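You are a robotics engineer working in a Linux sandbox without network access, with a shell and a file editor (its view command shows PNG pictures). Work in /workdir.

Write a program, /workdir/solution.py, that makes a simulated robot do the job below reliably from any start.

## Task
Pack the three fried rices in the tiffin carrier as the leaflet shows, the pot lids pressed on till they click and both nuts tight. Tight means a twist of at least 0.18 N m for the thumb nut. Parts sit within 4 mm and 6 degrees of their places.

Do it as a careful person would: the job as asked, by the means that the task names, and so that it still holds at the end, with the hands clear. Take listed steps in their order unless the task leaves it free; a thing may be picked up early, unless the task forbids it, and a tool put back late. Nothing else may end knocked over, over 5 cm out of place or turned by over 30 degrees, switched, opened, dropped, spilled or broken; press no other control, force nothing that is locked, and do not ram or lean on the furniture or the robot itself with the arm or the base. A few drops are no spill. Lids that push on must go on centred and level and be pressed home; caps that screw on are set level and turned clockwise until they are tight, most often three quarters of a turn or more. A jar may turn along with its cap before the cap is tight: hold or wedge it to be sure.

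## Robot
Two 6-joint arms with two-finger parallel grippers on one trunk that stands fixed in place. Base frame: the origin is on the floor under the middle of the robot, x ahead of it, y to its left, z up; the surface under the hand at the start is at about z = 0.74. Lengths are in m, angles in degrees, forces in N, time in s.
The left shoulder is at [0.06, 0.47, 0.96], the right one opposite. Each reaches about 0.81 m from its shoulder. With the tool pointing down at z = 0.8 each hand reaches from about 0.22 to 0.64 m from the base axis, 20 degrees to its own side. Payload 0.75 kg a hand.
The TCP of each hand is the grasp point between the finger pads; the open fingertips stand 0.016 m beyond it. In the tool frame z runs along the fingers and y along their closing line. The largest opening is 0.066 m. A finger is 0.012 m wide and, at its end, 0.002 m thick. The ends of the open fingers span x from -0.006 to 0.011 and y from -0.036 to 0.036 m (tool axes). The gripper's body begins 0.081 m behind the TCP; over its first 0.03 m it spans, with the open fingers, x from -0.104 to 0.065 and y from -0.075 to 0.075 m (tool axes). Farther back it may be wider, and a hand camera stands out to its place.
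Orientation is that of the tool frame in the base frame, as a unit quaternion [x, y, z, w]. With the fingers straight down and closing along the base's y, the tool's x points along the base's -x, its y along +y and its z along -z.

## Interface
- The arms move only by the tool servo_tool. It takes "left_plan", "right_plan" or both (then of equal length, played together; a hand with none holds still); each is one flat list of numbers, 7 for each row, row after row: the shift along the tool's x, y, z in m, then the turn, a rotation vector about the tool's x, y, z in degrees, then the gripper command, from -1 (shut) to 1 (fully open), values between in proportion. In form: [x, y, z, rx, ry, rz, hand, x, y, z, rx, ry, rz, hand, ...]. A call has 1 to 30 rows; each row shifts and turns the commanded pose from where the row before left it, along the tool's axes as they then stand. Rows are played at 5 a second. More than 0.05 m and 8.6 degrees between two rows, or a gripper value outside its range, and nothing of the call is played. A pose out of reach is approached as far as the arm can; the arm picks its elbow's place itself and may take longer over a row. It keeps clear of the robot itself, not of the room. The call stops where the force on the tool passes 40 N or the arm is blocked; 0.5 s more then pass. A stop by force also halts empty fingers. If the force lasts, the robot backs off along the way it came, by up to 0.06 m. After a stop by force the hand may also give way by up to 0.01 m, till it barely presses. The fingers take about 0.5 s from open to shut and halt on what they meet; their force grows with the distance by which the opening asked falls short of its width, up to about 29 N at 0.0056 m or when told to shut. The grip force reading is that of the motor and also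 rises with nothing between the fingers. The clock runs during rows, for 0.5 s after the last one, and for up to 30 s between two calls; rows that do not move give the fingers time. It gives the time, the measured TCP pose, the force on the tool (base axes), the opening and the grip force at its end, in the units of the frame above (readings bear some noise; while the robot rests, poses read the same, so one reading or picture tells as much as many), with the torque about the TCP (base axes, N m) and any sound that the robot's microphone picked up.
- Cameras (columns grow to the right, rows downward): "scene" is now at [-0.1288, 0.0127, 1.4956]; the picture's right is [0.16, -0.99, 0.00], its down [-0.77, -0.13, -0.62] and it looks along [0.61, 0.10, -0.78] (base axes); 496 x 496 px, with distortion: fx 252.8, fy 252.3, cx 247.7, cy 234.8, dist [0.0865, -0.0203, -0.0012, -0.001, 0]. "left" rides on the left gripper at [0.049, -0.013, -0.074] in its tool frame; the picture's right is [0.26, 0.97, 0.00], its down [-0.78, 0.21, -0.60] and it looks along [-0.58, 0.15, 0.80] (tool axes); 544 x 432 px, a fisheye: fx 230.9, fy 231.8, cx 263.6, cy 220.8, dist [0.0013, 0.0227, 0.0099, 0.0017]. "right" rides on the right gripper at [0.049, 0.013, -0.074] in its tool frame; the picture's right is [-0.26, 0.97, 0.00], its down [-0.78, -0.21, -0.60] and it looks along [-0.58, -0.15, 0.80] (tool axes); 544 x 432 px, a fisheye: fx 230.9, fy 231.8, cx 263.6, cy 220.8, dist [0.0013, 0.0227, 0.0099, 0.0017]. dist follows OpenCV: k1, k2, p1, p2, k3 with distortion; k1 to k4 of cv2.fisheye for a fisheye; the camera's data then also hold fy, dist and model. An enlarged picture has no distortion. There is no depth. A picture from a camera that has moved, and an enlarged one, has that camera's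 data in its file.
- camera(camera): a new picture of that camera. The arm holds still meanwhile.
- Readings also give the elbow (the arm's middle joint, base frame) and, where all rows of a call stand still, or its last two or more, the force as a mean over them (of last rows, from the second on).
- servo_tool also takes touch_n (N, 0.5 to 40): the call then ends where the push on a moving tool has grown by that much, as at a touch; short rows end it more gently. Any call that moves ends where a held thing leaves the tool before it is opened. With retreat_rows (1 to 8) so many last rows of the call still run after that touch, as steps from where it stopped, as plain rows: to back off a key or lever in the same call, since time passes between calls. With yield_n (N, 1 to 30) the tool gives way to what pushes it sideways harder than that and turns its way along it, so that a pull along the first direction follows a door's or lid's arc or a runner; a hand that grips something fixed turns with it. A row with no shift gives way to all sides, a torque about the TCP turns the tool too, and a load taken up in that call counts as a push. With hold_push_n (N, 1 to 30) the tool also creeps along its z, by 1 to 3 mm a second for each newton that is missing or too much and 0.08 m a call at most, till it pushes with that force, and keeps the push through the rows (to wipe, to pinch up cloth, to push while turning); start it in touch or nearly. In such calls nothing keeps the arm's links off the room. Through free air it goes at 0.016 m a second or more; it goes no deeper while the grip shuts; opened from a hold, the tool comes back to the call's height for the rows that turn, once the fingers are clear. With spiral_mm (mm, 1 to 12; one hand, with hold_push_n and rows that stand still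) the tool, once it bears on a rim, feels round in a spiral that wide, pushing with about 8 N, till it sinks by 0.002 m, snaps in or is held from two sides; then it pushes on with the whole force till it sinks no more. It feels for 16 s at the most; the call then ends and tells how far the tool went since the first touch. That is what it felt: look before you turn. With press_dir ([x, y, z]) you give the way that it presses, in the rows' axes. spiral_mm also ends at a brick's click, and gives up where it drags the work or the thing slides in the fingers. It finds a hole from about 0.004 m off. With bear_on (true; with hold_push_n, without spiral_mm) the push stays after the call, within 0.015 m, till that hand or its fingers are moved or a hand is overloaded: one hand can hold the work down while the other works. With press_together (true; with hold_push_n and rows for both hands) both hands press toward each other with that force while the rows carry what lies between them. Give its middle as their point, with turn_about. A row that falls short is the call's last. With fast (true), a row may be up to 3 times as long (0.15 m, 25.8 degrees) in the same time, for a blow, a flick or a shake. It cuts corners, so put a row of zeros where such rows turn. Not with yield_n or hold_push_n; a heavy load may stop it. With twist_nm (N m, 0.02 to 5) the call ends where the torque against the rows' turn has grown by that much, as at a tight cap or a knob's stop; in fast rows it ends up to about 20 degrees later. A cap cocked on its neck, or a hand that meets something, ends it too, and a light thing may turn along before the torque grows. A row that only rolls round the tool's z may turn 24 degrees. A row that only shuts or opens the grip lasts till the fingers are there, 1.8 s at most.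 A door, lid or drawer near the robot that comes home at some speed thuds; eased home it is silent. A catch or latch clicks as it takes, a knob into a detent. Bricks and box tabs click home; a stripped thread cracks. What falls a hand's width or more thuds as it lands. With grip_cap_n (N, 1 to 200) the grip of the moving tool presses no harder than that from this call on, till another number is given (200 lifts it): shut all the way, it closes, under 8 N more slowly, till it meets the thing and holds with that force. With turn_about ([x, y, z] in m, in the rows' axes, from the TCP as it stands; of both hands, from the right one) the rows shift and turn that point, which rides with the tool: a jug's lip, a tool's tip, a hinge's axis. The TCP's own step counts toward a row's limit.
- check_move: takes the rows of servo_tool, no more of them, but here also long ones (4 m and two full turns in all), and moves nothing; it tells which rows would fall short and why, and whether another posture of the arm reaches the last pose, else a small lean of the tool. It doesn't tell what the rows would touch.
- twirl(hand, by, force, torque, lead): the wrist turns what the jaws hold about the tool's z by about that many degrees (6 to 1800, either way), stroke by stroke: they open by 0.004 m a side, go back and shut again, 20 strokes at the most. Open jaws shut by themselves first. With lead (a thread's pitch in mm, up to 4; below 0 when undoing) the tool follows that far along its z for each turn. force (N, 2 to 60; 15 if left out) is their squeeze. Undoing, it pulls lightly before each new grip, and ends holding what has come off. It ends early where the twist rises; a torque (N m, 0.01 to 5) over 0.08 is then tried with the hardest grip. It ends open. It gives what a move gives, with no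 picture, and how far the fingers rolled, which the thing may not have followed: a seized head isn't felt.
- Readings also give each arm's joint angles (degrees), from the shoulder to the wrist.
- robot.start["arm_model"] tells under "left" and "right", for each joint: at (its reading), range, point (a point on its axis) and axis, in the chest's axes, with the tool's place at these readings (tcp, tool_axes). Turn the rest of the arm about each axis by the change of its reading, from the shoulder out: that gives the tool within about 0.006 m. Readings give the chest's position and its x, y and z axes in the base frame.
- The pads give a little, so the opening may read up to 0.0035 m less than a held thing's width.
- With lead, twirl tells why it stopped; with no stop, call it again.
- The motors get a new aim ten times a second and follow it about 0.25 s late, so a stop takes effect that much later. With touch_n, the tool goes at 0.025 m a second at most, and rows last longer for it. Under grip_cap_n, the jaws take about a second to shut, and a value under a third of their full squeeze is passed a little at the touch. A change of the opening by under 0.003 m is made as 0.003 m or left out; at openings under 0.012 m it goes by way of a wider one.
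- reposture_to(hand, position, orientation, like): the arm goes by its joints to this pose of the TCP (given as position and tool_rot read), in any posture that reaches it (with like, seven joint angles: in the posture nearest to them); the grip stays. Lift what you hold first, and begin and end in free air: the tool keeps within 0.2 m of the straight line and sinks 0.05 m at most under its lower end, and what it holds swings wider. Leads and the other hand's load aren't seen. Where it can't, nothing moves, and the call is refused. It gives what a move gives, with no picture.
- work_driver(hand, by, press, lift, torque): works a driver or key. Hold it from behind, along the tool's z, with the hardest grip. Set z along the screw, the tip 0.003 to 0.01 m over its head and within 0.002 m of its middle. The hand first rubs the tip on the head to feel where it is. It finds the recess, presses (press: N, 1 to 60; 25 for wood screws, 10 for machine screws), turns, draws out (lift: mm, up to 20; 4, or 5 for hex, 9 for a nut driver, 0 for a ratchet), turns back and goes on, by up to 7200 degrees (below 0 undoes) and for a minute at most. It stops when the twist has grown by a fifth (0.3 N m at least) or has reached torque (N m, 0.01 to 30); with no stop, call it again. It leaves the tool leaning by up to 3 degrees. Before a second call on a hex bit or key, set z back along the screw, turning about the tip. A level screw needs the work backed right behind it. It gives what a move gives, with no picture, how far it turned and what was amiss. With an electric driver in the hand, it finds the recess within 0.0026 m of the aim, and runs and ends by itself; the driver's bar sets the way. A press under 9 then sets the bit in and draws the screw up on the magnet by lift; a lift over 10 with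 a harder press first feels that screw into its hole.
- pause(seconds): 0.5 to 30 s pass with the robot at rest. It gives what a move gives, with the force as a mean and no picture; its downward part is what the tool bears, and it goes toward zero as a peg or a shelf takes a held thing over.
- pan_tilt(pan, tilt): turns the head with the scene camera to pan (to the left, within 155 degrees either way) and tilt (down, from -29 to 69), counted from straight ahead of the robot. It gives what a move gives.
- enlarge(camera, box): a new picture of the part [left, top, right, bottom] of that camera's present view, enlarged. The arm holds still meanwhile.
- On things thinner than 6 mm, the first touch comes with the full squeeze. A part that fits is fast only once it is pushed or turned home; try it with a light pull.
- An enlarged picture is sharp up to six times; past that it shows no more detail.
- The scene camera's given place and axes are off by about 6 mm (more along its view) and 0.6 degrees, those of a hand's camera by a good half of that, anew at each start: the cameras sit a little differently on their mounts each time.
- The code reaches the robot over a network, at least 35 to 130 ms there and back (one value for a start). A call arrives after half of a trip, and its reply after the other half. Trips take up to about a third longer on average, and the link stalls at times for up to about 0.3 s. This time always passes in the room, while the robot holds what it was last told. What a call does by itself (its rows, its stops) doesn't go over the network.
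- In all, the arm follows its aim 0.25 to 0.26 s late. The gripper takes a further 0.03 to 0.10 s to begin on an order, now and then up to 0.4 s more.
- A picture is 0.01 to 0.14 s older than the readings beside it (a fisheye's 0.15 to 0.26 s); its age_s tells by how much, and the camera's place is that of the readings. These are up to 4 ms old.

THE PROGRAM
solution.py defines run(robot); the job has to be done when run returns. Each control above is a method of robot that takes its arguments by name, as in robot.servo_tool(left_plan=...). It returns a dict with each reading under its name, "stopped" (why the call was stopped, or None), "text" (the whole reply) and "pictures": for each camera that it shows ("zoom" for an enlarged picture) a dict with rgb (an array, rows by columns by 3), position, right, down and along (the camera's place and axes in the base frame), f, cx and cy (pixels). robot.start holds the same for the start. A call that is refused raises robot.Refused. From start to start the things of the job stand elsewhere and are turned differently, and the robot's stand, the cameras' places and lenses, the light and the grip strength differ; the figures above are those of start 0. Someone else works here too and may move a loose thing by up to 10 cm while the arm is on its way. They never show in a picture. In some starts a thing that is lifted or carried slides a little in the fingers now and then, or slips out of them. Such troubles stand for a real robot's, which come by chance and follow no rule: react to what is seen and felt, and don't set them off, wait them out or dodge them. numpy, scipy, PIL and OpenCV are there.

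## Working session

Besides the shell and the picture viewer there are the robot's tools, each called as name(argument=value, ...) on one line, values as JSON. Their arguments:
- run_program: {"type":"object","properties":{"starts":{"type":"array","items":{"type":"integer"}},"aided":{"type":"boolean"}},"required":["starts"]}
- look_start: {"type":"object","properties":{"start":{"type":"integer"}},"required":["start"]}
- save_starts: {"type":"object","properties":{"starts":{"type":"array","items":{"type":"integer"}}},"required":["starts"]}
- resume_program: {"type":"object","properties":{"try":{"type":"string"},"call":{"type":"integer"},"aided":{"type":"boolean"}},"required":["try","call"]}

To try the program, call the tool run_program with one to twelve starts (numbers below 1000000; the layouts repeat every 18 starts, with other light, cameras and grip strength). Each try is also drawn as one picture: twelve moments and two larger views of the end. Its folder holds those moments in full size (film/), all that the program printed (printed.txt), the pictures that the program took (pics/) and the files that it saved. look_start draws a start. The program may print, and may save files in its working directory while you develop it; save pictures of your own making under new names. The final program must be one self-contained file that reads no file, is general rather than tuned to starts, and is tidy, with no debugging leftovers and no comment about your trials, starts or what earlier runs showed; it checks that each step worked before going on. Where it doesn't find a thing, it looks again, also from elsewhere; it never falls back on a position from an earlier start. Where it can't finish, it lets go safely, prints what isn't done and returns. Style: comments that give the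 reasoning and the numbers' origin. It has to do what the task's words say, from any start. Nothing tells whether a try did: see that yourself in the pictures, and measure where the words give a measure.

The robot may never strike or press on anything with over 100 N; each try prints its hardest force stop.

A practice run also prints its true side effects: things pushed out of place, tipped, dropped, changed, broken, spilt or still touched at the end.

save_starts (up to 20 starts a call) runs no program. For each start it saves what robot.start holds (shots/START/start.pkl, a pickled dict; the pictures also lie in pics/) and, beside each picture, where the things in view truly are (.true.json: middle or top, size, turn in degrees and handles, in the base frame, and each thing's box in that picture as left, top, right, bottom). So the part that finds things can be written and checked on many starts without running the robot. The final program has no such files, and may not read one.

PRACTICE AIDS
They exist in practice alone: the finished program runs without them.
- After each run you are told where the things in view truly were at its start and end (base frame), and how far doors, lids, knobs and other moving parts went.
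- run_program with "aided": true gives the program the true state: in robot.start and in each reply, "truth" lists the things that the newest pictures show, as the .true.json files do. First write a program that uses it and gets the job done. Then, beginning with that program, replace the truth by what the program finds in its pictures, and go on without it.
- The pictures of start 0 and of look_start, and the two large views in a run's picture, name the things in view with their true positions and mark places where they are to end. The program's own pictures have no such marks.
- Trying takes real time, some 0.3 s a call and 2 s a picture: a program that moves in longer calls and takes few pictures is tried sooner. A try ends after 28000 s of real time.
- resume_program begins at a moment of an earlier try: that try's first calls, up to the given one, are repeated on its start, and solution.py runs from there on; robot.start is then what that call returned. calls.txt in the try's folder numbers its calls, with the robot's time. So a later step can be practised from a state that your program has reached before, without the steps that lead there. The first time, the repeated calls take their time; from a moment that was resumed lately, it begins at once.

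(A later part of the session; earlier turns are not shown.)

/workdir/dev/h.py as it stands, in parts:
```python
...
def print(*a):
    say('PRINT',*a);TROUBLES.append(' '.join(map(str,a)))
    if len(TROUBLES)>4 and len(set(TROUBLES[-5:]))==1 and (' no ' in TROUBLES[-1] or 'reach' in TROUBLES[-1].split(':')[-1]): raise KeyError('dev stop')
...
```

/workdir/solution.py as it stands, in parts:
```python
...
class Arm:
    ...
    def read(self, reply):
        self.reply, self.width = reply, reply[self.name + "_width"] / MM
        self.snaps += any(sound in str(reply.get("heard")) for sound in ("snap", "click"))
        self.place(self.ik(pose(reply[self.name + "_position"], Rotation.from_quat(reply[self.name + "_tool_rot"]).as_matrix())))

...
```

run_program(starts=[219,220,221,222,224,226,227,228,229,230,231,233], aided=false)

```text
start 219: the program ran to its end; ended at 1937 s after 973 calls; force stops 0; side effects: none; picture: runs/021_start219/film.png
truly, at the start (base frame, m): red tier middle [0.531, 0.365, 0.774], turned 57.0 degrees; red garnish pot middle [0.354, 0.19, 0.766], turned -90.0 degrees; yellow tier middle [0.399, -0.27, 0.774], turned -90.0 degrees; yellow garnish pot middle [0.39, 0.321, 0.766], turned 83.0 degrees; green tier middle [0.264, 0.353, 0.774], turned 71.0 degrees; green garnish pot middle [0.518, 0.176, 0.766], turned -112.0 degrees; carrier lid middle [0.304, -0.135, 0.764], turned -90.0 degrees; carrier handle middle [0.493, -0.1, 0.771], turned 179.0 degrees; travel chopstick middle [0.539, -0.225, 0.839], turned -90.0 degrees; travel chopstick middle [0.539, -0.275, 0.839], turned -90.0 degrees; bamboo rice paddle middle [0.537, -0.325, 0.824], turned -90.0 degrees; pot lid middle [0.314, 0.12, 0.754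], turned 47.0 degrees; pot lid middle [0.279, 0.047, 0.754], turned -90.0 degrees; pot lid middle [0.279, -0.021, 0.754], turned -90.0 degrees; thumb nut middle [0.297, -0.35, 0.756], turned -2.0 degrees; tiffin carrier frame middle [0.458, 0.03, 0.843], turned -90.0 degrees
truly, at the end (base frame, m): red tier middle [0.386, 0.012, 0.778], turned 91.0 degrees; yellow tier middle [0.386, 0.012, 0.824], turned -89.0 degrees; green tier middle [0.386, 0.012, 0.87], turned -89.0 degrees; carrier lid middle [0.387, 0.013, 0.904], turned -149.0 degrees; carrier handle middle [0.386, 0.013, 0.942], turned -89.0 degrees; travel chopstick middle [0.467, 0.043, 0.843], turned 3.0 degrees; travel chopstick middle [0.468, 0.019, 0.843], turned 6.0 degrees; bamboo rice paddle middle [0.468, -0.013, 0.828], turned 91.0 degrees; thumb nut middle [0.386, -0.064, 0.931], turned -60.0 degrees; thumb nut middle [0.384, 0.088, 0.931], turned -102.0 degrees; fire extinguisher middle [0.051, 0.709, 0.759], turned 0.0 degrees
the yellow pot: the yellow pot is not seen where it was
The carrier is packed.

start 220: the program ran to its end; ended at 1905 s after 949 calls; force stops 0; side effects: none; picture: runs/021_start220/film.png
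truly, at the start (base frame, m): red tier middle [0.49, 0.41, 0.774], turned -5.0 degrees; red garnish pot middle [0.369, 0.244, 0.766], turned 11.0 degrees; yellow tier middle [0.399, -0.22, 0.774], turned -90.0 degrees; yellow garnish pot middle [0.272, 0.202, 0.766], turned 118.0 degrees; green tier middle [0.274, 0.405, 0.774], turned -60.0 degrees; green garnish pot middle [0.455, 0.261, 0.766], turned -176.0 degrees; carrier lid middle [0.304, -0.085, 0.764], turned -90.0 degrees; carrier handle middle [0.474, -0.07, 0.771], turned 0.0 degrees; travel chopstick middle [0.539, -0.175, 0.839], turned -90.0 degrees; travel chopstick middle [0.539, -0.225, 0.839], turned -90.0 degrees; bamboo rice paddle middle [0.537, -0.275, 0.824], turned -90.0 degrees; pot lid middle [0.536, 0.281, 0.754], turned -165.0 degrees; pot lid middle [0.327, 0.076, 0.754], turned 78.0 degrees; pot lid middle [0.248, 0.033, 0.754], turned -16.0 degrees; thumb nut middle [0.242, -0.213, 0.756], turned -27.0 degrees; thumb nut middle [0.227, -0.288, 0.752], turned 25.0 degrees
truly, at the end (base frame, m): red tier middle [0.412, -0.001, 0.778], turned -92.0 degrees; yellow tier middle [0.412, -0.001, 0.824], turned -92.0 degrees; green tier middle [0.412, -0.001, 0.87], turned 88.0 degrees; carrier lid middle [0.411, -0.001, 0.904], turned -17.0 degrees; carrier handle middle [0.411, -0.001, 0.942], turned -92.0 degrees; travel chopstick middle [0.496, 0.025, 0.843], turned -74.0 degrees; travel chopstick middle [0.496, 0.005, 0.843], turned -75.0 degrees; bamboo rice paddle middle [0.494, -0.029, 0.828], turned -92.0 degrees; thumb nut middle [0.415, 0.076, 0.931], turned -119.0 degrees; thumb nut middle [0.409, -0.076, 0.931], turned -22.0 degrees
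The carrier is packed.

start 221: the program ran to its end; ended at 1883 s after 904 calls; force stops 0; side effects: none; picture: runs/021_start221/film.png
truly, at the start (base frame, m): red tier middle [0.636, 0.334, 0.773], turned -4.0 degrees; red garnish pot middle [0.536, 0.162, 0.766], turned -43.0 degrees; yellow tier middle [0.449, -0.27, 0.774], turned -90.0 degrees; yellow garnish pot middle [0.348, 0.135, 0.766], turned -67.0 degrees; green tier middle [0.431, 0.331, 0.774], turned -77.0 degrees; green garnish pot middle [0.411, 0.164, 0.766], turned -166.0 degrees; carrier lid middle [0.354, -0.135, 0.764], turned -90.0 degrees; carrier handle middle [0.524, -0.12, 0.771], turned 0.0 degrees; travel chopstick middle [0.589, -0.225, 0.839], turned -90.0 degrees; travel chopstick middle [0.589, -0.275, 0.839], turned -90.0 degrees; bamboo rice paddle middle [0.587, -0.325, 0.824], turned -90.0 degrees; pot lid middle [0.285, 0.046, 0.754], turned -4.0 degrees; pot lid middle [0.352, 0.047, 0.754], turned -74.0 degrees; pot lid middle [0.329, -0.021, 0.754], turned -90.0 degrees; thumb nut middle [0.313, -0.334, 0.756], turned -160.0 degrees; tiffin carrier board middle [0.454, 0.03, 0.767], turned -90.0 degrees
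truly, at the end (base frame, m): red tier middle [0.395, 0.018, 0.778], turned 88.0 degrees; yellow tier middle [0.396, 0.017, 0.824], turned -92.0 degrees; green tier middle [0.396, 0.018, 0.87], turned -92.0 degrees; carrier lid middle [0.397, 0.018, 0.904], turned 34.0 degrees; carrier handle middle [0.395, 0.018, 0.942], turned 88.0 degrees; travel chopstick middle [0.589, -0.225, 0.839], turned -90.0 degrees; travel chopstick middle [0.589, -0.275, 0.839], turned -90.0 degrees; bamboo rice paddle middle [0.588, -0.325, 0.824], turned -90.0 degrees; thumb nut middle [0.397, 0.094, 0.931], turned -177.0 degrees; thumb nut middle [0.649, -0.182, 0.747], turned 65.0 degrees; fire extinguisher middle [0.101, 0.709, 0.759], turned 0.0 degrees
the yellow pot's lid: the cap is held so that it cannot be put in its place
the green pot: the green pot is not seen where it was
the carrier lid: the lid is not seen in its place
the carrier lid: the lid does not go in
the carrier lid: the lid does not go in
the carrier lid: the right arm: stopped in row 7 (right hand): the held thing left the tool; the commanded pose is now the measured one
the right nut: the right arm: stopped in row 13 (right hand): the held thing left the tool; the commanded pose is now the measured one
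the right nut: no way to bring the nut to its place
the right nut: no way to bring the nut to its place
the right nut: no way to bring the nut to its place
the right nut: no way to bring the nut to its place
the right nut: no way to bring the nut to its place
the right nut: no way to bring the nut to its place
the right nut: no way to bring the nut to its place
the right nut: no way to bring the nut to its place
Not done: the right nut, the first chopstick, the second chopstick, the paddle

start 222: the program ran to its end; ended at 1624 s after 789 calls; force stops 0; side effects: none; picture: runs/021_start222/film.png
truly, at the start (base frame, m): red tier middle [0.559, 0.425, 0.774], turned 55.0 degrees; red garnish pot middle [0.404, 0.19, 0.766], turned -90.0 degrees; yellow tier middle [0.449, -0.27, 0.774], turned -90.0 degrees; yellow garnish pot middle [0.321, 0.207, 0.766], turned -90.0 degrees; green tier middle [0.369, 0.33, 0.774], turned -90.0 degrees; green garnish pot middle [0.491, 0.158, 0.766], turned 85.0 degrees; carrier lid middle [0.354, -0.135, 0.764], turned -90.0 degrees; carrier handle middle [0.524, -0.12, 0.771], turned 0.0 degrees; travel chopstick middle [0.589, -0.225, 0.839], turned -90.0 degrees; travel chopstick middle [0.589, -0.275, 0.839], turned -90.0 degrees; bamboo rice paddle middle [0.587, -0.325, 0.824], turned -90.0 degrees; pot lid middle [0.602, 0.168, 0.754], turned 141.0 degrees; pot lid middle [0.393, -0.007, 0.754], turned -90.0 degrees; pot lid middle [0.335, -0.247, 0.754], turned -60.0 degrees; thumb nut middle [0.346, -0.372, 0.756], turned -5.0 degrees; thumb nut middle [0.294, -0.348, 0.756], turned -136.0 degrees
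truly, at the end (base frame, m): red tier middle [0.416, 0.006, 0.778], turned -88.0 degrees; yellow tier middle [0.416, 0.007, 0.824], turned -89.0 degrees; green tier middle [0.416, 0.007, 0.87], turned 92.0 degrees; carrier lid middle [0.417, 0.007, 0.904], turned -150.0 degrees; carrier handle middle [0.416, 0.007, 0.942], turned 92.0 degrees; travel chopstick middle [0.497, 0.039, 0.843], turned 4.0 degrees; travel chopstick middle [0.498, 0.018, 0.843], turned -12.0 degrees; bamboo rice paddle middle [0.499, -0.017, 0.828], turned -88.0 degrees; thumb nut middle [0.419, -0.07, 0.931], turned -32.0 degrees; thumb nut middle [0.414, 0.082, 0.931], turned 3.0 degrees; fire extinguisher middle [0.101, 0.709, 0.759], turned 0.0 degrees
bringing the frame within reach: the cap is not seen where it was
the right nut: the right arm: stopped in row 7 (right hand): the held thing left the tool; the commanded pose is now the measured one
The carrier is packed.

start 224: the program ran to its end; ended at 1868 s after 1021 calls; force stops 0; side effects: none; picture: runs/021_start224/film.png
truly, at the start (base frame, m): red tier middle [0.586, 0.459, 0.774], turned 79.0 degrees; red garnish pot middle [0.454, 0.29, 0.766], turned -90.0 degrees; yellow tier middle [0.499, -0.17, 0.774], turned -90.0 degrees; yellow garnish pot middle [0.399, 0.291, 0.766], turned 82.0 degrees; green tier middle [0.418, 0.451, 0.774], turned -96.0 degrees; green garnish pot middle [0.57, 0.26, 0.766], turned -20.0 degrees; carrier lid middle [0.404, -0.035, 0.764], turned -90.0 degrees; carrier handle middle [0.574, -0.02, 0.771], turned 0.0 degrees; travel chopstick middle [0.639, -0.125, 0.839], turned -90.0 degrees; travel chopstick middle [0.639, -0.175, 0.839], turned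 -90.0 degrees; bamboo rice paddle middle [0.637, -0.225, 0.824], turned -90.0 degrees; pot lid middle [0.42, 0.221, 0.754], turned -119.0 degrees; pot lid middle [0.35, 0.141, 0.754], turned 119.0 degrees; pot lid middle [0.379, 0.079, 0.754], turned -90.0 degrees; thumb nut middle [0.395, -0.287, 0.752], turned 108.0 degrees; thumb nut middle [0.609, -0.289, 0.749], turned -152.0 degrees
truly, at the end (base frame, m): red tier middle [0.412, -0.005, 0.778], turned 91.0 degrees; yellow tier middle [0.412, -0.005, 0.824], turned -89.0 degrees; green tier middle [0.412, -0.005, 0.87], turned 91.0 degrees; carrier lid middle [0.413, -0.005, 0.904], turned -96.0 degrees; carrier handle middle [0.412, -0.004, 0.942], turned 90.0 degrees; travel chopstick middle [0.495, 0.006, 0.843], turned -10.0 degrees; travel chopstick middle [0.491, 0.026, 0.843], turned -18.0 degrees; bamboo rice paddle middle [0.494, -0.03, 0.828], turned -89.0 degrees; thumb nut middle [0.412, 0.072, 0.931], turned 45.0 degrees; thumb nut middle [0.412, -0.08, 0.931], turned -175.0 degrees; fire extinguisher middle [0.151, 0.809, 0.759], turned 0.0 degrees
the carrier lid: the lid is not seen in its place
The carrier is packed.

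start 226: the program ran to its end; ended at 1719 s after 828 calls; force stops 0; side effects: none; picture: runs/021_start226/film.png
truly, at the start (base frame, m): red tier middle [0.616, 0.369, 0.774], turned -171.0 degrees; red garnish pot middle [0.404, 0.19, 0.766], turned -90.0 degrees; yellow tier middle [0.449, -0.27, 0.774], turned -90.0 degrees; yellow garnish pot middle [0.304, 0.201, 0.766], turned 46.0 degrees; green tier middle [0.36, 0.386, 0.774], turned 167.0 degrees; green garnish pot middle [0.459, 0.19, 0.766], turned 108.0 degrees; carrier lid middle [0.354, -0.135, 0.764], turned -90.0 degrees; carrier handle middle [0.524, -0.12, 0.771], turned 0.0 degrees; travel chopstick middle [0.589, -0.225, 0.839], turned -90.0 degrees; travel chopstick middle [0.589, -0.275, 0.839], turned -90.0 degrees; bamboo rice paddle middle [0.587, -0.325, 0.824], turned -90.0 degrees; pot lid middle [0.329, 0.115, 0.754], turned -90.0 degrees; pot lid middle [0.383, 0.039, 0.754], turned -70.0 degrees; pot lid middle [0.329, -0.021, 0.754], turned -90.0 degrees; thumb nut middle [0.275, 0.02, 0.749], turned -145.0 degrees; thumb nut middle [0.324, -0.271, 0.756], turned 139.0 degrees
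truly, at the end (base frame, m): red tier middle [0.412, 0.012, 0.778], turned -91.0 degrees; yellow tier middle [0.413, 0.011, 0.824], turned -91.0 degrees; green tier middle [0.413, 0.011, 0.87], turned 89.0 degrees; carrier lid middle [0.413, 0.011, 0.904], turned -138.0 degrees; carrier handle middle [0.413, 0.012, 0.942], turned 89.0 degrees; travel chopstick middle [0.496, 0.039, 0.843], turned 1.0 degrees; travel chopstick middle [0.492, 0.017, 0.843], turned -82.0 degrees; bamboo rice paddle middle [0.493, -0.016, 0.828], turned -91.0 degrees; thumb nut middle [0.414, 0.088, 0.931], turned 67.0 degrees; thumb nut middle [0.41, -0.064, 0.931], turned 115.0 degrees; fire extinguisher middle [0.101, 0.709, 0.759], turned 0.0 degrees
The carrier is packed.

start 227: the program ran to its end; ended at 1866 s after 971 calls; force stops 0; side effects: none; picture: runs/021_start227/film.png
truly, at the start (base frame, m): red tier middle [0.627, 0.412, 0.774], turned 70.0 degrees; red garnish pot middle [0.473, 0.253, 0.766], turned 79.0 degrees; yellow tier middle [0.499, -0.22, 0.774], turned -90.0 degrees; yellow garnish pot middle [0.319, 0.234, 0.762], turned 65.0 degrees; green tier middle [0.412, 0.415, 0.774], turned -116.0 degrees; green garnish pot middle [0.555, 0.23, 0.766], turned -144.0 degrees; carrier lid middle [0.404, -0.085, 0.764], turned -90.0 degrees; carrier handle middle [0.574, -0.07, 0.771], turned 0.0 degrees; travel chopstick middle [0.639, -0.175, 0.839], turned -90.0 degrees; travel chopstick middle [0.639, -0.225, 0.839], turned -90.0 degrees; bamboo rice paddle middle [0.637, -0.275, 0.824], turned -90.0 degrees; pot lid middle [0.344, 0.121, 0.754], turned -65.0 degrees; pot lid middle [0.417, 0.087, 0.754], turned 177.0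 degrees; pot lid middle [0.34, 0.035, 0.754], turned -74.0 degrees; thumb nut middle [0.328, -0.243, 0.752], turned 118.0 degrees; thumb nut middle [0.382, -0.344, 0.754], turned 7.0 degrees
truly, at the end (base frame, m): red tier middle [0.408, 0.007, 0.778], turned 89.0 degrees; yellow tier middle [0.409, 0.007, 0.824], turned -91.0 degrees; green tier middle [0.409, 0.007, 0.87], turned 89.0 degrees; carrier lid middle [0.409, 0.008, 0.904], turned -150.0 degrees; carrier handle middle [0.408, 0.008, 0.942], turned 89.0 degrees; travel chopstick middle [0.49, 0.038, 0.843], turned -31.0 degrees; travel chopstick middle [0.489, 0.013, 0.843], turned -33.0 degrees; bamboo rice paddle middle [0.489, -0.021, 0.828], turned -91.0 degrees; thumb nut middle [0.409, 0.083, 0.931], turned 121.0 degrees; thumb nut middle [0.406, -0.069, 0.931], turned 93.0 degrees; fire extinguisher middle [0.151, 0.759, 0.759], turned 0.0 degrees
The carrier is packed.

start 228: the program ran to its end; ended at 1903 s after 892 calls; force stops 0; side effects: none; picture: runs/021_start228/film.png
truly, at the start (base frame, m): red tier middle [0.489, 0.38, 0.774], turned -90.0 degrees; red garnish pot middle [0.347, 0.224, 0.766], turned 66.0 degrees; yellow tier middle [0.399, -0.22, 0.774], turned -90.0 degrees; yellow garnish pot middle [0.336, 0.103, 0.766], turned 64.0 degrees; green tier middle [0.301, 0.403, 0.774], turned 66.0 degrees; green garnish pot middle [0.511, 0.252, 0.766], turned -101.0 degrees; carrier lid middle [0.304, -0.085, 0.764], turned -90.0 degrees; carrier handle middle [0.491, -0.201, 0.771], turned 88.0 degrees; travel chopstick middle [0.539, -0.175, 0.839], turned -90.0 degrees; travel chopstick middle [0.539, -0.225, 0.839], turned -90.0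 degrees; bamboo rice paddle middle [0.537, -0.275, 0.824], turned -90.0 degrees; pot lid middle [0.258, 0.233, 0.754], turned 52.0 degrees; pot lid middle [0.25, 0.15, 0.754], turned -115.0 degrees; pot lid middle [0.23, 0.032, 0.753], turned -85.0 degrees; thumb nut middle [0.225, -0.187, 0.751], turned 117.0 degrees; thumb nut middle [0.235, -0.246, 0.756], turned 166.0 degrees
truly, at the end (base frame, m): red tier middle [0.41, 0.014, 0.778], turned -98.0 degrees; yellow tier middle [0.411, 0.014, 0.824], turned -98.0 degrees; green tier middle [0.411, 0.014, 0.87], turned -98.0 degrees; carrier lid middle [0.41, 0.013, 0.904], turned -40.0 degrees; carrier handle middle [0.411, 0.015, 0.942], turned -98.0 degrees; travel chopstick middle [0.496, 0.032, 0.843], turned -81.0 degrees; travel chopstick middle [0.493, 0.013, 0.843], turned -77.0 degrees; bamboo rice paddle middle [0.489, -0.021, 0.828], turned -98.0 degrees; thumb nut middle [0.421, 0.09, 0.931], turned 97.0 degrees; thumb nut middle [0.401, -0.06, 0.931], turned -154.0 degrees; fire extinguisher middle [0.051, 0.759, 0.759], turned 0.0 degrees
the red pot: the cap seems to have been moved
the red pot's lid: the cap is not seen where it was
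the yellow pot's lid: the cap is not between the fingers
The carrier is packed.

start 229: the program ran to its end; ended at 1689 s after 808 calls; force stops 0; side effects: none; picture: runs/021_start229/film.png
truly, at the start (base frame, m): red tier middle [0.584, 0.434, 0.774], turned 79.0 degrees; red garnish pot middle [0.393, 0.253, 0.766], turned -128.0 degrees; yellow tier middle [0.449, -0.22, 0.774], turned -90.0 degrees; yellow garnish pot middle [0.29, 0.294, 0.766], turned 139.0 degrees; green tier middle [0.346, 0.457, 0.774], turned 121.0 degrees; green garnish pot middle [0.553, 0.217, 0.766], turned 146.0 degrees; carrier lid middle [0.354, -0.085, 0.764], turned -90.0 degrees; carrier handle middle [0.524, -0.07, 0.771], turned 0.0 degrees; travel chopstick middle [0.589, -0.175, 0.839], turned -90.0 degrees; travel chopstick middle [0.589, -0.225, 0.839], turned -90.0 degrees; bamboo rice paddle middle [0.587, -0.275, 0.824], turned -90.0 degrees; pot lid middle [0.315, 0.18, 0.754], turned -52.0 degrees; pot lid middle [0.376, 0.111, 0.754], turned 29.0 degrees; pot lid middle [0.36, 0.038, 0.754], turned -176.0 degrees; thumb nut middle [0.275, -0.319, 0.749], turned 95.0 degrees; thumb nut middle [0.356, -0.196, 0.756], turned -171.0 degrees
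truly, at the end (base frame, m): red tier middle [0.407, -0.02, 0.778], turned 87.0 degrees; yellow tier middle [0.407, -0.02, 0.824], turned -93.0 degrees; green tier middle [0.407, -0.02, 0.87], turned -93.0 degrees; carrier lid middle [0.407, -0.02, 0.904], turned -92.0 degrees; carrier handle middle [0.407, -0.019, 0.942], turned -92.0 degrees; travel chopstick middle [0.489, -0.015, 0.843], turned -68.0 degrees; travel chopstick middle [0.49, 0.006, 0.843], turned -67.0 degrees; bamboo rice paddle middle [0.488, -0.048, 0.828], turned -93.0 degrees; thumb nut middle [0.403, -0.095, 0.931], turned -158.0 degrees; thumb nut middle [0.41, 0.057, 0.931], turned 147.0 degrees; fire extinguisher middle [0.101, 0.759, 0.759], turned 0.0 degrees
the right nut: the nut is not between the fingers
the right nut: the right arm: out of reach
The carrier is packed.

start 230: the program ran to its end; ended at 1874 s after 957 calls; force stops 0; side effects: none; picture: runs/021_start230/film.png
truly, at the start (base frame, m): red tier middle [0.599, 0.357, 0.774], turned 174.0 degrees; red garnish pot middle [0.414, 0.19, 0.766], turned -21.0 degrees; yellow tier middle [0.449, -0.27, 0.774], turned -90.0 degrees; yellow garnish pot middle [0.386, 0.106, 0.766], turned -77.0 degrees; green tier middle [0.34, 0.397, 0.774], turned 130.0 degrees; green garnish pot middle [0.536, 0.207, 0.766], turned 0.0 degrees; carrier lid middle [0.354, -0.135, 0.764], turned -90.0 degrees; carrier handle middle [0.538, -0.121, 0.771], turned 169.0 degrees; travel chopstick middle [0.589, -0.225, 0.839], turned -90.0 degrees; travel chopstick middle [0.589, -0.275, 0.839], turned -90.0 degrees; bamboo rice paddle middle [0.587, -0.325, 0.824], turned -90.0 degrees; pot lid middle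 [0.297, 0.153, 0.754], turned 59.0 degrees; pot lid middle [0.304, 0.019, 0.754], turned 100.0 degrees; pot lid middle [0.375, -0.015, 0.754], turned 23.0 degrees; thumb nut middle [0.276, -0.267, 0.751], turned -162.0 degrees; thumb nut middle [0.309, -0.363, 0.756], turned -33.0 degrees
truly, at the end (base frame, m): red tier middle [0.411, 0.008, 0.778], turned -91.0 degrees; yellow tier middle [0.411, 0.008, 0.824], turned -92.0 degrees; green tier middle [0.411, 0.008, 0.87], turned 88.0 degrees; carrier lid middle [0.411, 0.008, 0.904], turned -142.0 degrees; carrier handle middle [0.41, 0.008, 0.942], turned -92.0 degrees; travel chopstick middle [0.492, 0.035, 0.843], turned 2.0 degrees; travel chopstick middle [0.492, 0.012, 0.843], turned -66.0 degrees; bamboo rice paddle middle [0.492, -0.02, 0.828], turned -92.0 degrees; thumb nut middle [0.412, 0.085, 0.931], turned -49.0 degrees; thumb nut middle [0.408, -0.067, 0.931], turned -53.0 degrees; fire extinguisher middle [0.101, 0.709, 0.759], turned 0.0 degrees
the yellow pot: the yellow pot is not seen where it was
The carrier is packed.

start 231: the program ran to its end; ended at 1644 s after 792 calls; force stops 0; side effects: none; picture: runs/021_start231/film.png
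truly, at the start (base frame, m): red tier middle [0.561, 0.468, 0.774], turned 28.0 degrees; red garnish pot middle [0.564, 0.267, 0.766], turned -16.0 degrees; yellow tier middle [0.449, -0.17, 0.774], turned -90.0 degrees; yellow garnish pot middle [0.364, 0.333, 0.766], turned 74.0 degrees; green tier middle [0.345, 0.495, 0.774], turned 80.0 degrees; green garnish pot middle [0.479, 0.29, 0.766], turned -90.0 degrees; carrier lid middle [0.354, -0.035, 0.764], turned -90.0 degrees; carrier handle middle [0.524, -0.02, 0.771], turned 0.0 degrees; travel chopstick middle [0.589, -0.125, 0.839], turned -90.0 degrees; travel chopstick middle [0.589, -0.175, 0.839], turned -90.0 degrees; bamboo rice paddle middle [0.587, -0.225, 0.824], turned -90.0 degrees; pot lid middle [0.288, 0.213, 0.754], turned -11.0 degrees; pot lid middle [0.366, 0.179, 0.754], turned 17.0 degrees; pot lid middle [0.329, 0.079, 0.754], turned -90.0 degrees; thumb nut middle [0.354, -0.205, 0.756], turned 74.0 degrees; thumb nut middle [0.318, -0.256, 0.756], turned 104.0 degrees
truly, at the end (base frame, m): red tier middle [0.391, 0.004, 0.778], turned 88.0 degrees; yellow tier middle [0.391, 0.004, 0.824], turned -92.0 degrees; green tier middle [0.391, 0.004, 0.87], turned -92.0 degrees; carrier lid middle [0.391, 0.003, 0.904], turned -90.0 degrees; carrier handle middle [0.391, 0.004, 0.942], turned 88.0 degrees; travel chopstick middle [0.473, 0.01, 0.843], turned -74.0 degrees; travel chopstick middle [0.473, 0.03, 0.843], turned -68.0 degrees; bamboo rice paddle middle [0.471, -0.024, 0.828], turned -91.0 degrees; thumb nut middle [0.393, 0.081, 0.931], turned 17.0 degrees; thumb nut middle [0.388, -0.071, 0.931], turned 18.0 degrees
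The carrier is packed.

start 233: the program ran to its end; ended at 1639 s after 782 calls; force stops 0; side effects: none; picture: runs/021_start233/film.png
truly, at the start (base frame, m): red tier middle [0.584, 0.341, 0.773], turned -4.0 degrees; red garnish pot middle [0.34, 0.131, 0.766], turned -169.0 degrees; yellow tier middle [0.399, -0.27, 0.774], turned -90.0 degrees; yellow garnish pot middle [0.279, 0.19, 0.766], turned -90.0 degrees; green tier middle [0.299, 0.382, 0.774], turned 25.0 degrees; green garnish pot middle [0.476, 0.162, 0.766], turned -87.0 degrees; carrier lid middle [0.304, -0.135, 0.764], turned -90.0 degrees; carrier handle middle [0.474, -0.12, 0.771], turned 0.0 degrees; travel chopstick middle [0.539, -0.225, 0.839], turned -90.0 degrees; travel chopstick middle [0.539, -0.275, 0.839], turned -90.0 degrees; bamboo rice paddle middle [0.537, -0.325, 0.824], turned -90.0 degrees; pot lid middle [0.268, 0.068, 0.754], turned 101.0 degrees; pot lid middle [0.425, 0.225, 0.754], turned -39.0 degrees; pot lid middle [0.279, -0.021, 0.754], turned -90.0 degrees; thumb nut middle [0.489, -0.326, 0.756], turned 162.0 degrees; thumb nut middle [0.252, -0.379, 0.756], turned -164.0 degrees
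truly, at the end (base frame, m): red tier middle [0.395, 0.006, 0.778], turned 90.0 degrees; yellow tier middle [0.396, 0.006, 0.824], turned -90.0 degrees; green tier middle [0.396, 0.006, 0.87], turned -90.0 degrees; carrier lid middle [0.396, 0.006, 0.904], turned -31.0 degrees; carrier handle middle [0.395, 0.006, 0.942], turned -90.0 degrees; travel chopstick middle [0.477, 0.035, 0.843], turned -15.0 degrees; travel chopstick middle [0.477, 0.015, 0.843], turned 3.0 degrees; bamboo rice paddle middle [0.476, -0.02, 0.828], turned -90.0 degrees; thumb nut middle [0.394, -0.07, 0.931], turned -12.0 degrees; thumb nut middle [0.395, 0.082, 0.931], turned -36.0 degrees; fire extinguisher middle [0.051, 0.709, 0.759], turned 0.0 degrees
the red pot's lid: the cap is held so that it cannot be put in its place
The carrier is packed.
```

```bash
cd /workdir && cmp solution.py old/pure_021.py && echo same && wc -l solution.py && python3 -c "import ast;ast.parse(open('solution.py').read());print('parses')" && grep -nE "open\(|pickle|np\.load|imwrite|truth|imread" solution.py | head; ls -d runs/021_* ; for d in runs/021_*; do echo "== $d"; tail -n 25 $d/printed.txt; done
```

```text
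same
2465 solution.py
parses
runs/021_start219
runs/021_start220
runs/021_start221
runs/021_start222
runs/021_start224
runs/021_start226
runs/021_start227
runs/021_start228
runs/021_start229
runs/021_start230
runs/021_start231
runs/021_start233
== runs/021_start219
the yellow pot: the yellow pot is not seen where it was
The carrier is packed.
== runs/021_start220
The carrier is packed.
== runs/021_start221
the yellow pot's lid: the cap is held so that it cannot be put in its place
the green pot: the green pot is not seen where it was
the carrier lid: the lid is not seen in its place
the carrier lid: the lid does not go in
the carrier lid: the lid does not go in
the carrier lid: the right arm: stopped in row 7 (right hand): the held thing left the tool; the commanded pose is now the measured one
the right nut: the right arm: stopped in row 13 (right hand): the held thing left the tool; the commanded pose is now the measured one
the right nut: no way to bring the nut to its place
the right nut: no way to bring the nut to its place
the right nut: no way to bring the nut to its place
the right nut: no way to bring the nut to its place
the right nut: no way to bring the nut to its place
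the right nut: no way to bring the nut to its place
the right nut: no way to bring the nut to its place
the right nut: no way to bring the nut to its place
Not done: the right nut, the first chopstick, the second chopstick, the paddle
== runs/021_start222
bringing the frame within reach: the cap is not seen where it was
the right nut: the right arm: stopped in row 7 (right hand): the held thing left the tool; the commanded pose is now the measured one
The carrier is packed.
== runs/021_start224
the carrier lid: the lid is not seen in its place
The carrier is packed.
== runs/021_start226
The carrier is packed.
== runs/021_start227
The carrier is packed.
== runs/021_start228
the red pot: the cap seems to have been moved
the red pot's lid: the cap is not seen where it was
the yellow pot's lid: the cap is not between the fingers
The carrier is packed.
== runs/021_start229
the right nut: the nut is not between the fingers
the right nut: the right arm: out of reach
The carrier is packed.
== runs/021_start230
the yellow pot: the yellow pot is not seen where it was
The carrier is packed.
== runs/021_start231
The carrier is packed.
== runs/021_start233
the red pot's lid: the cap is held so that it cannot be put in its place
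The carrier is packed.
```

View /workdir/runs/021_start221/film.png

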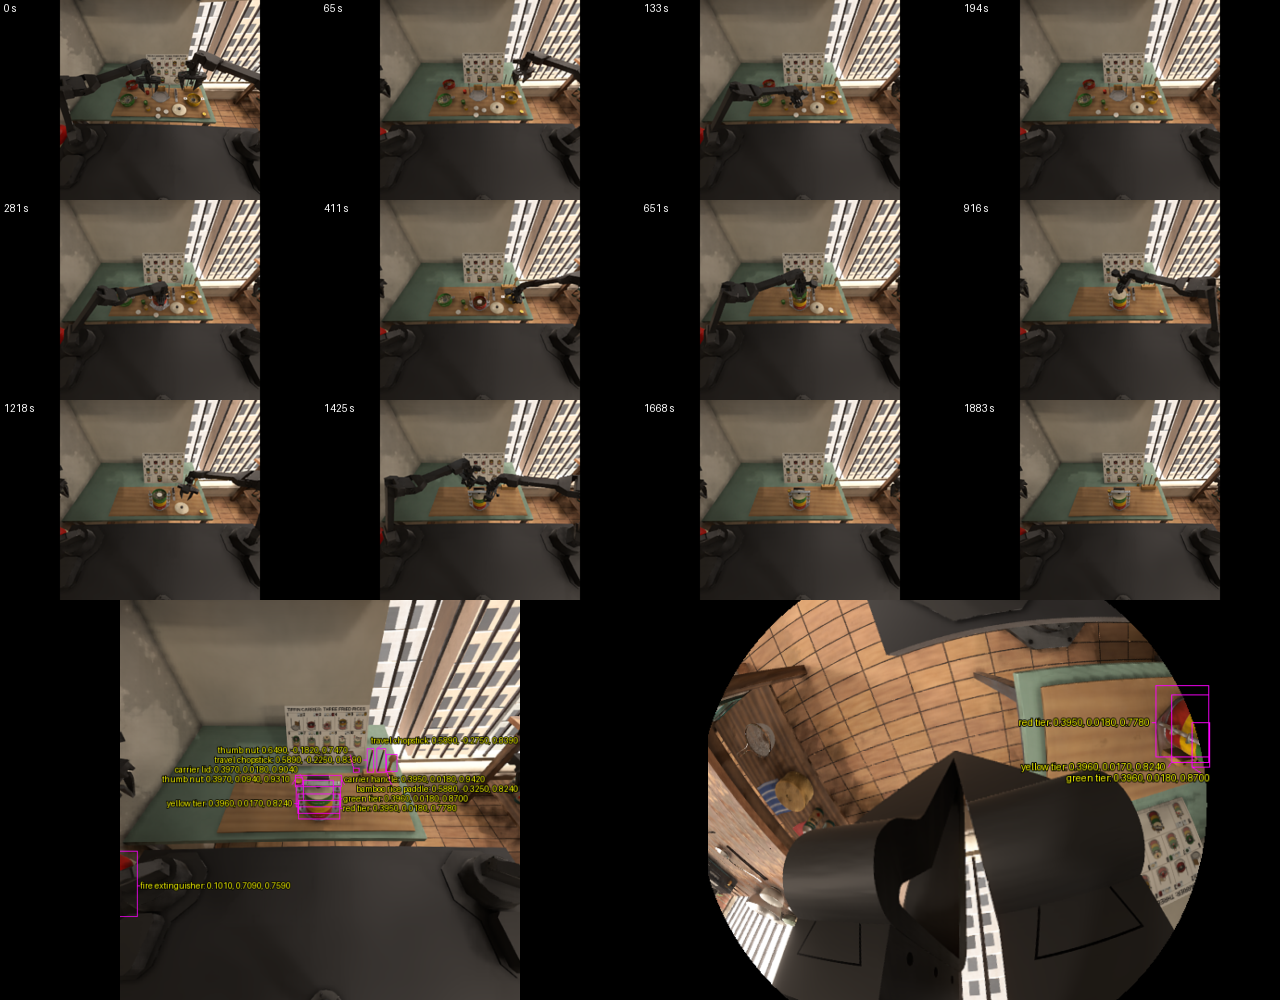

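View /workdir/runs/021_start233/film.png

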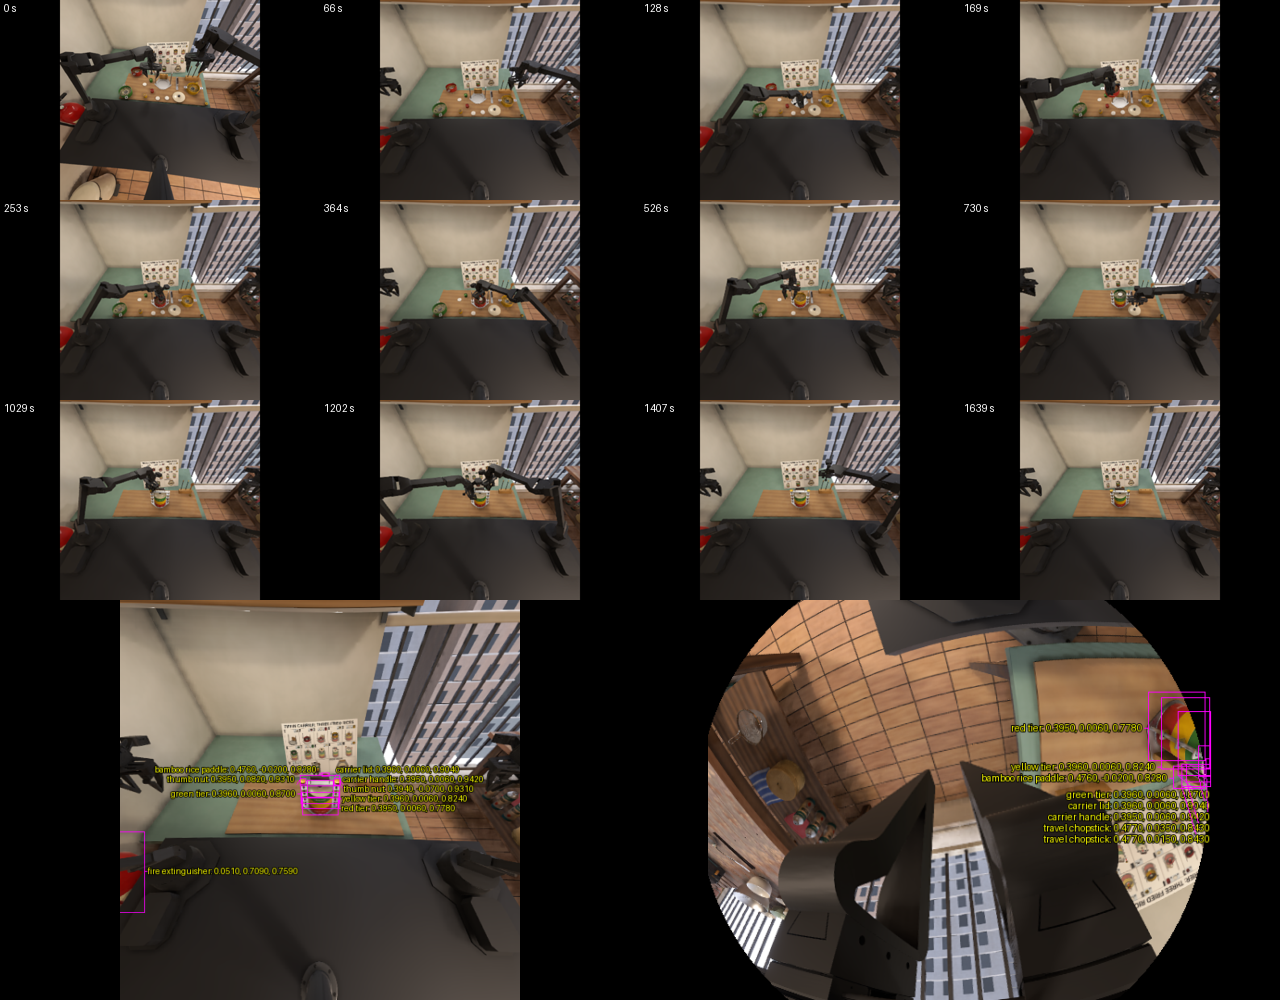

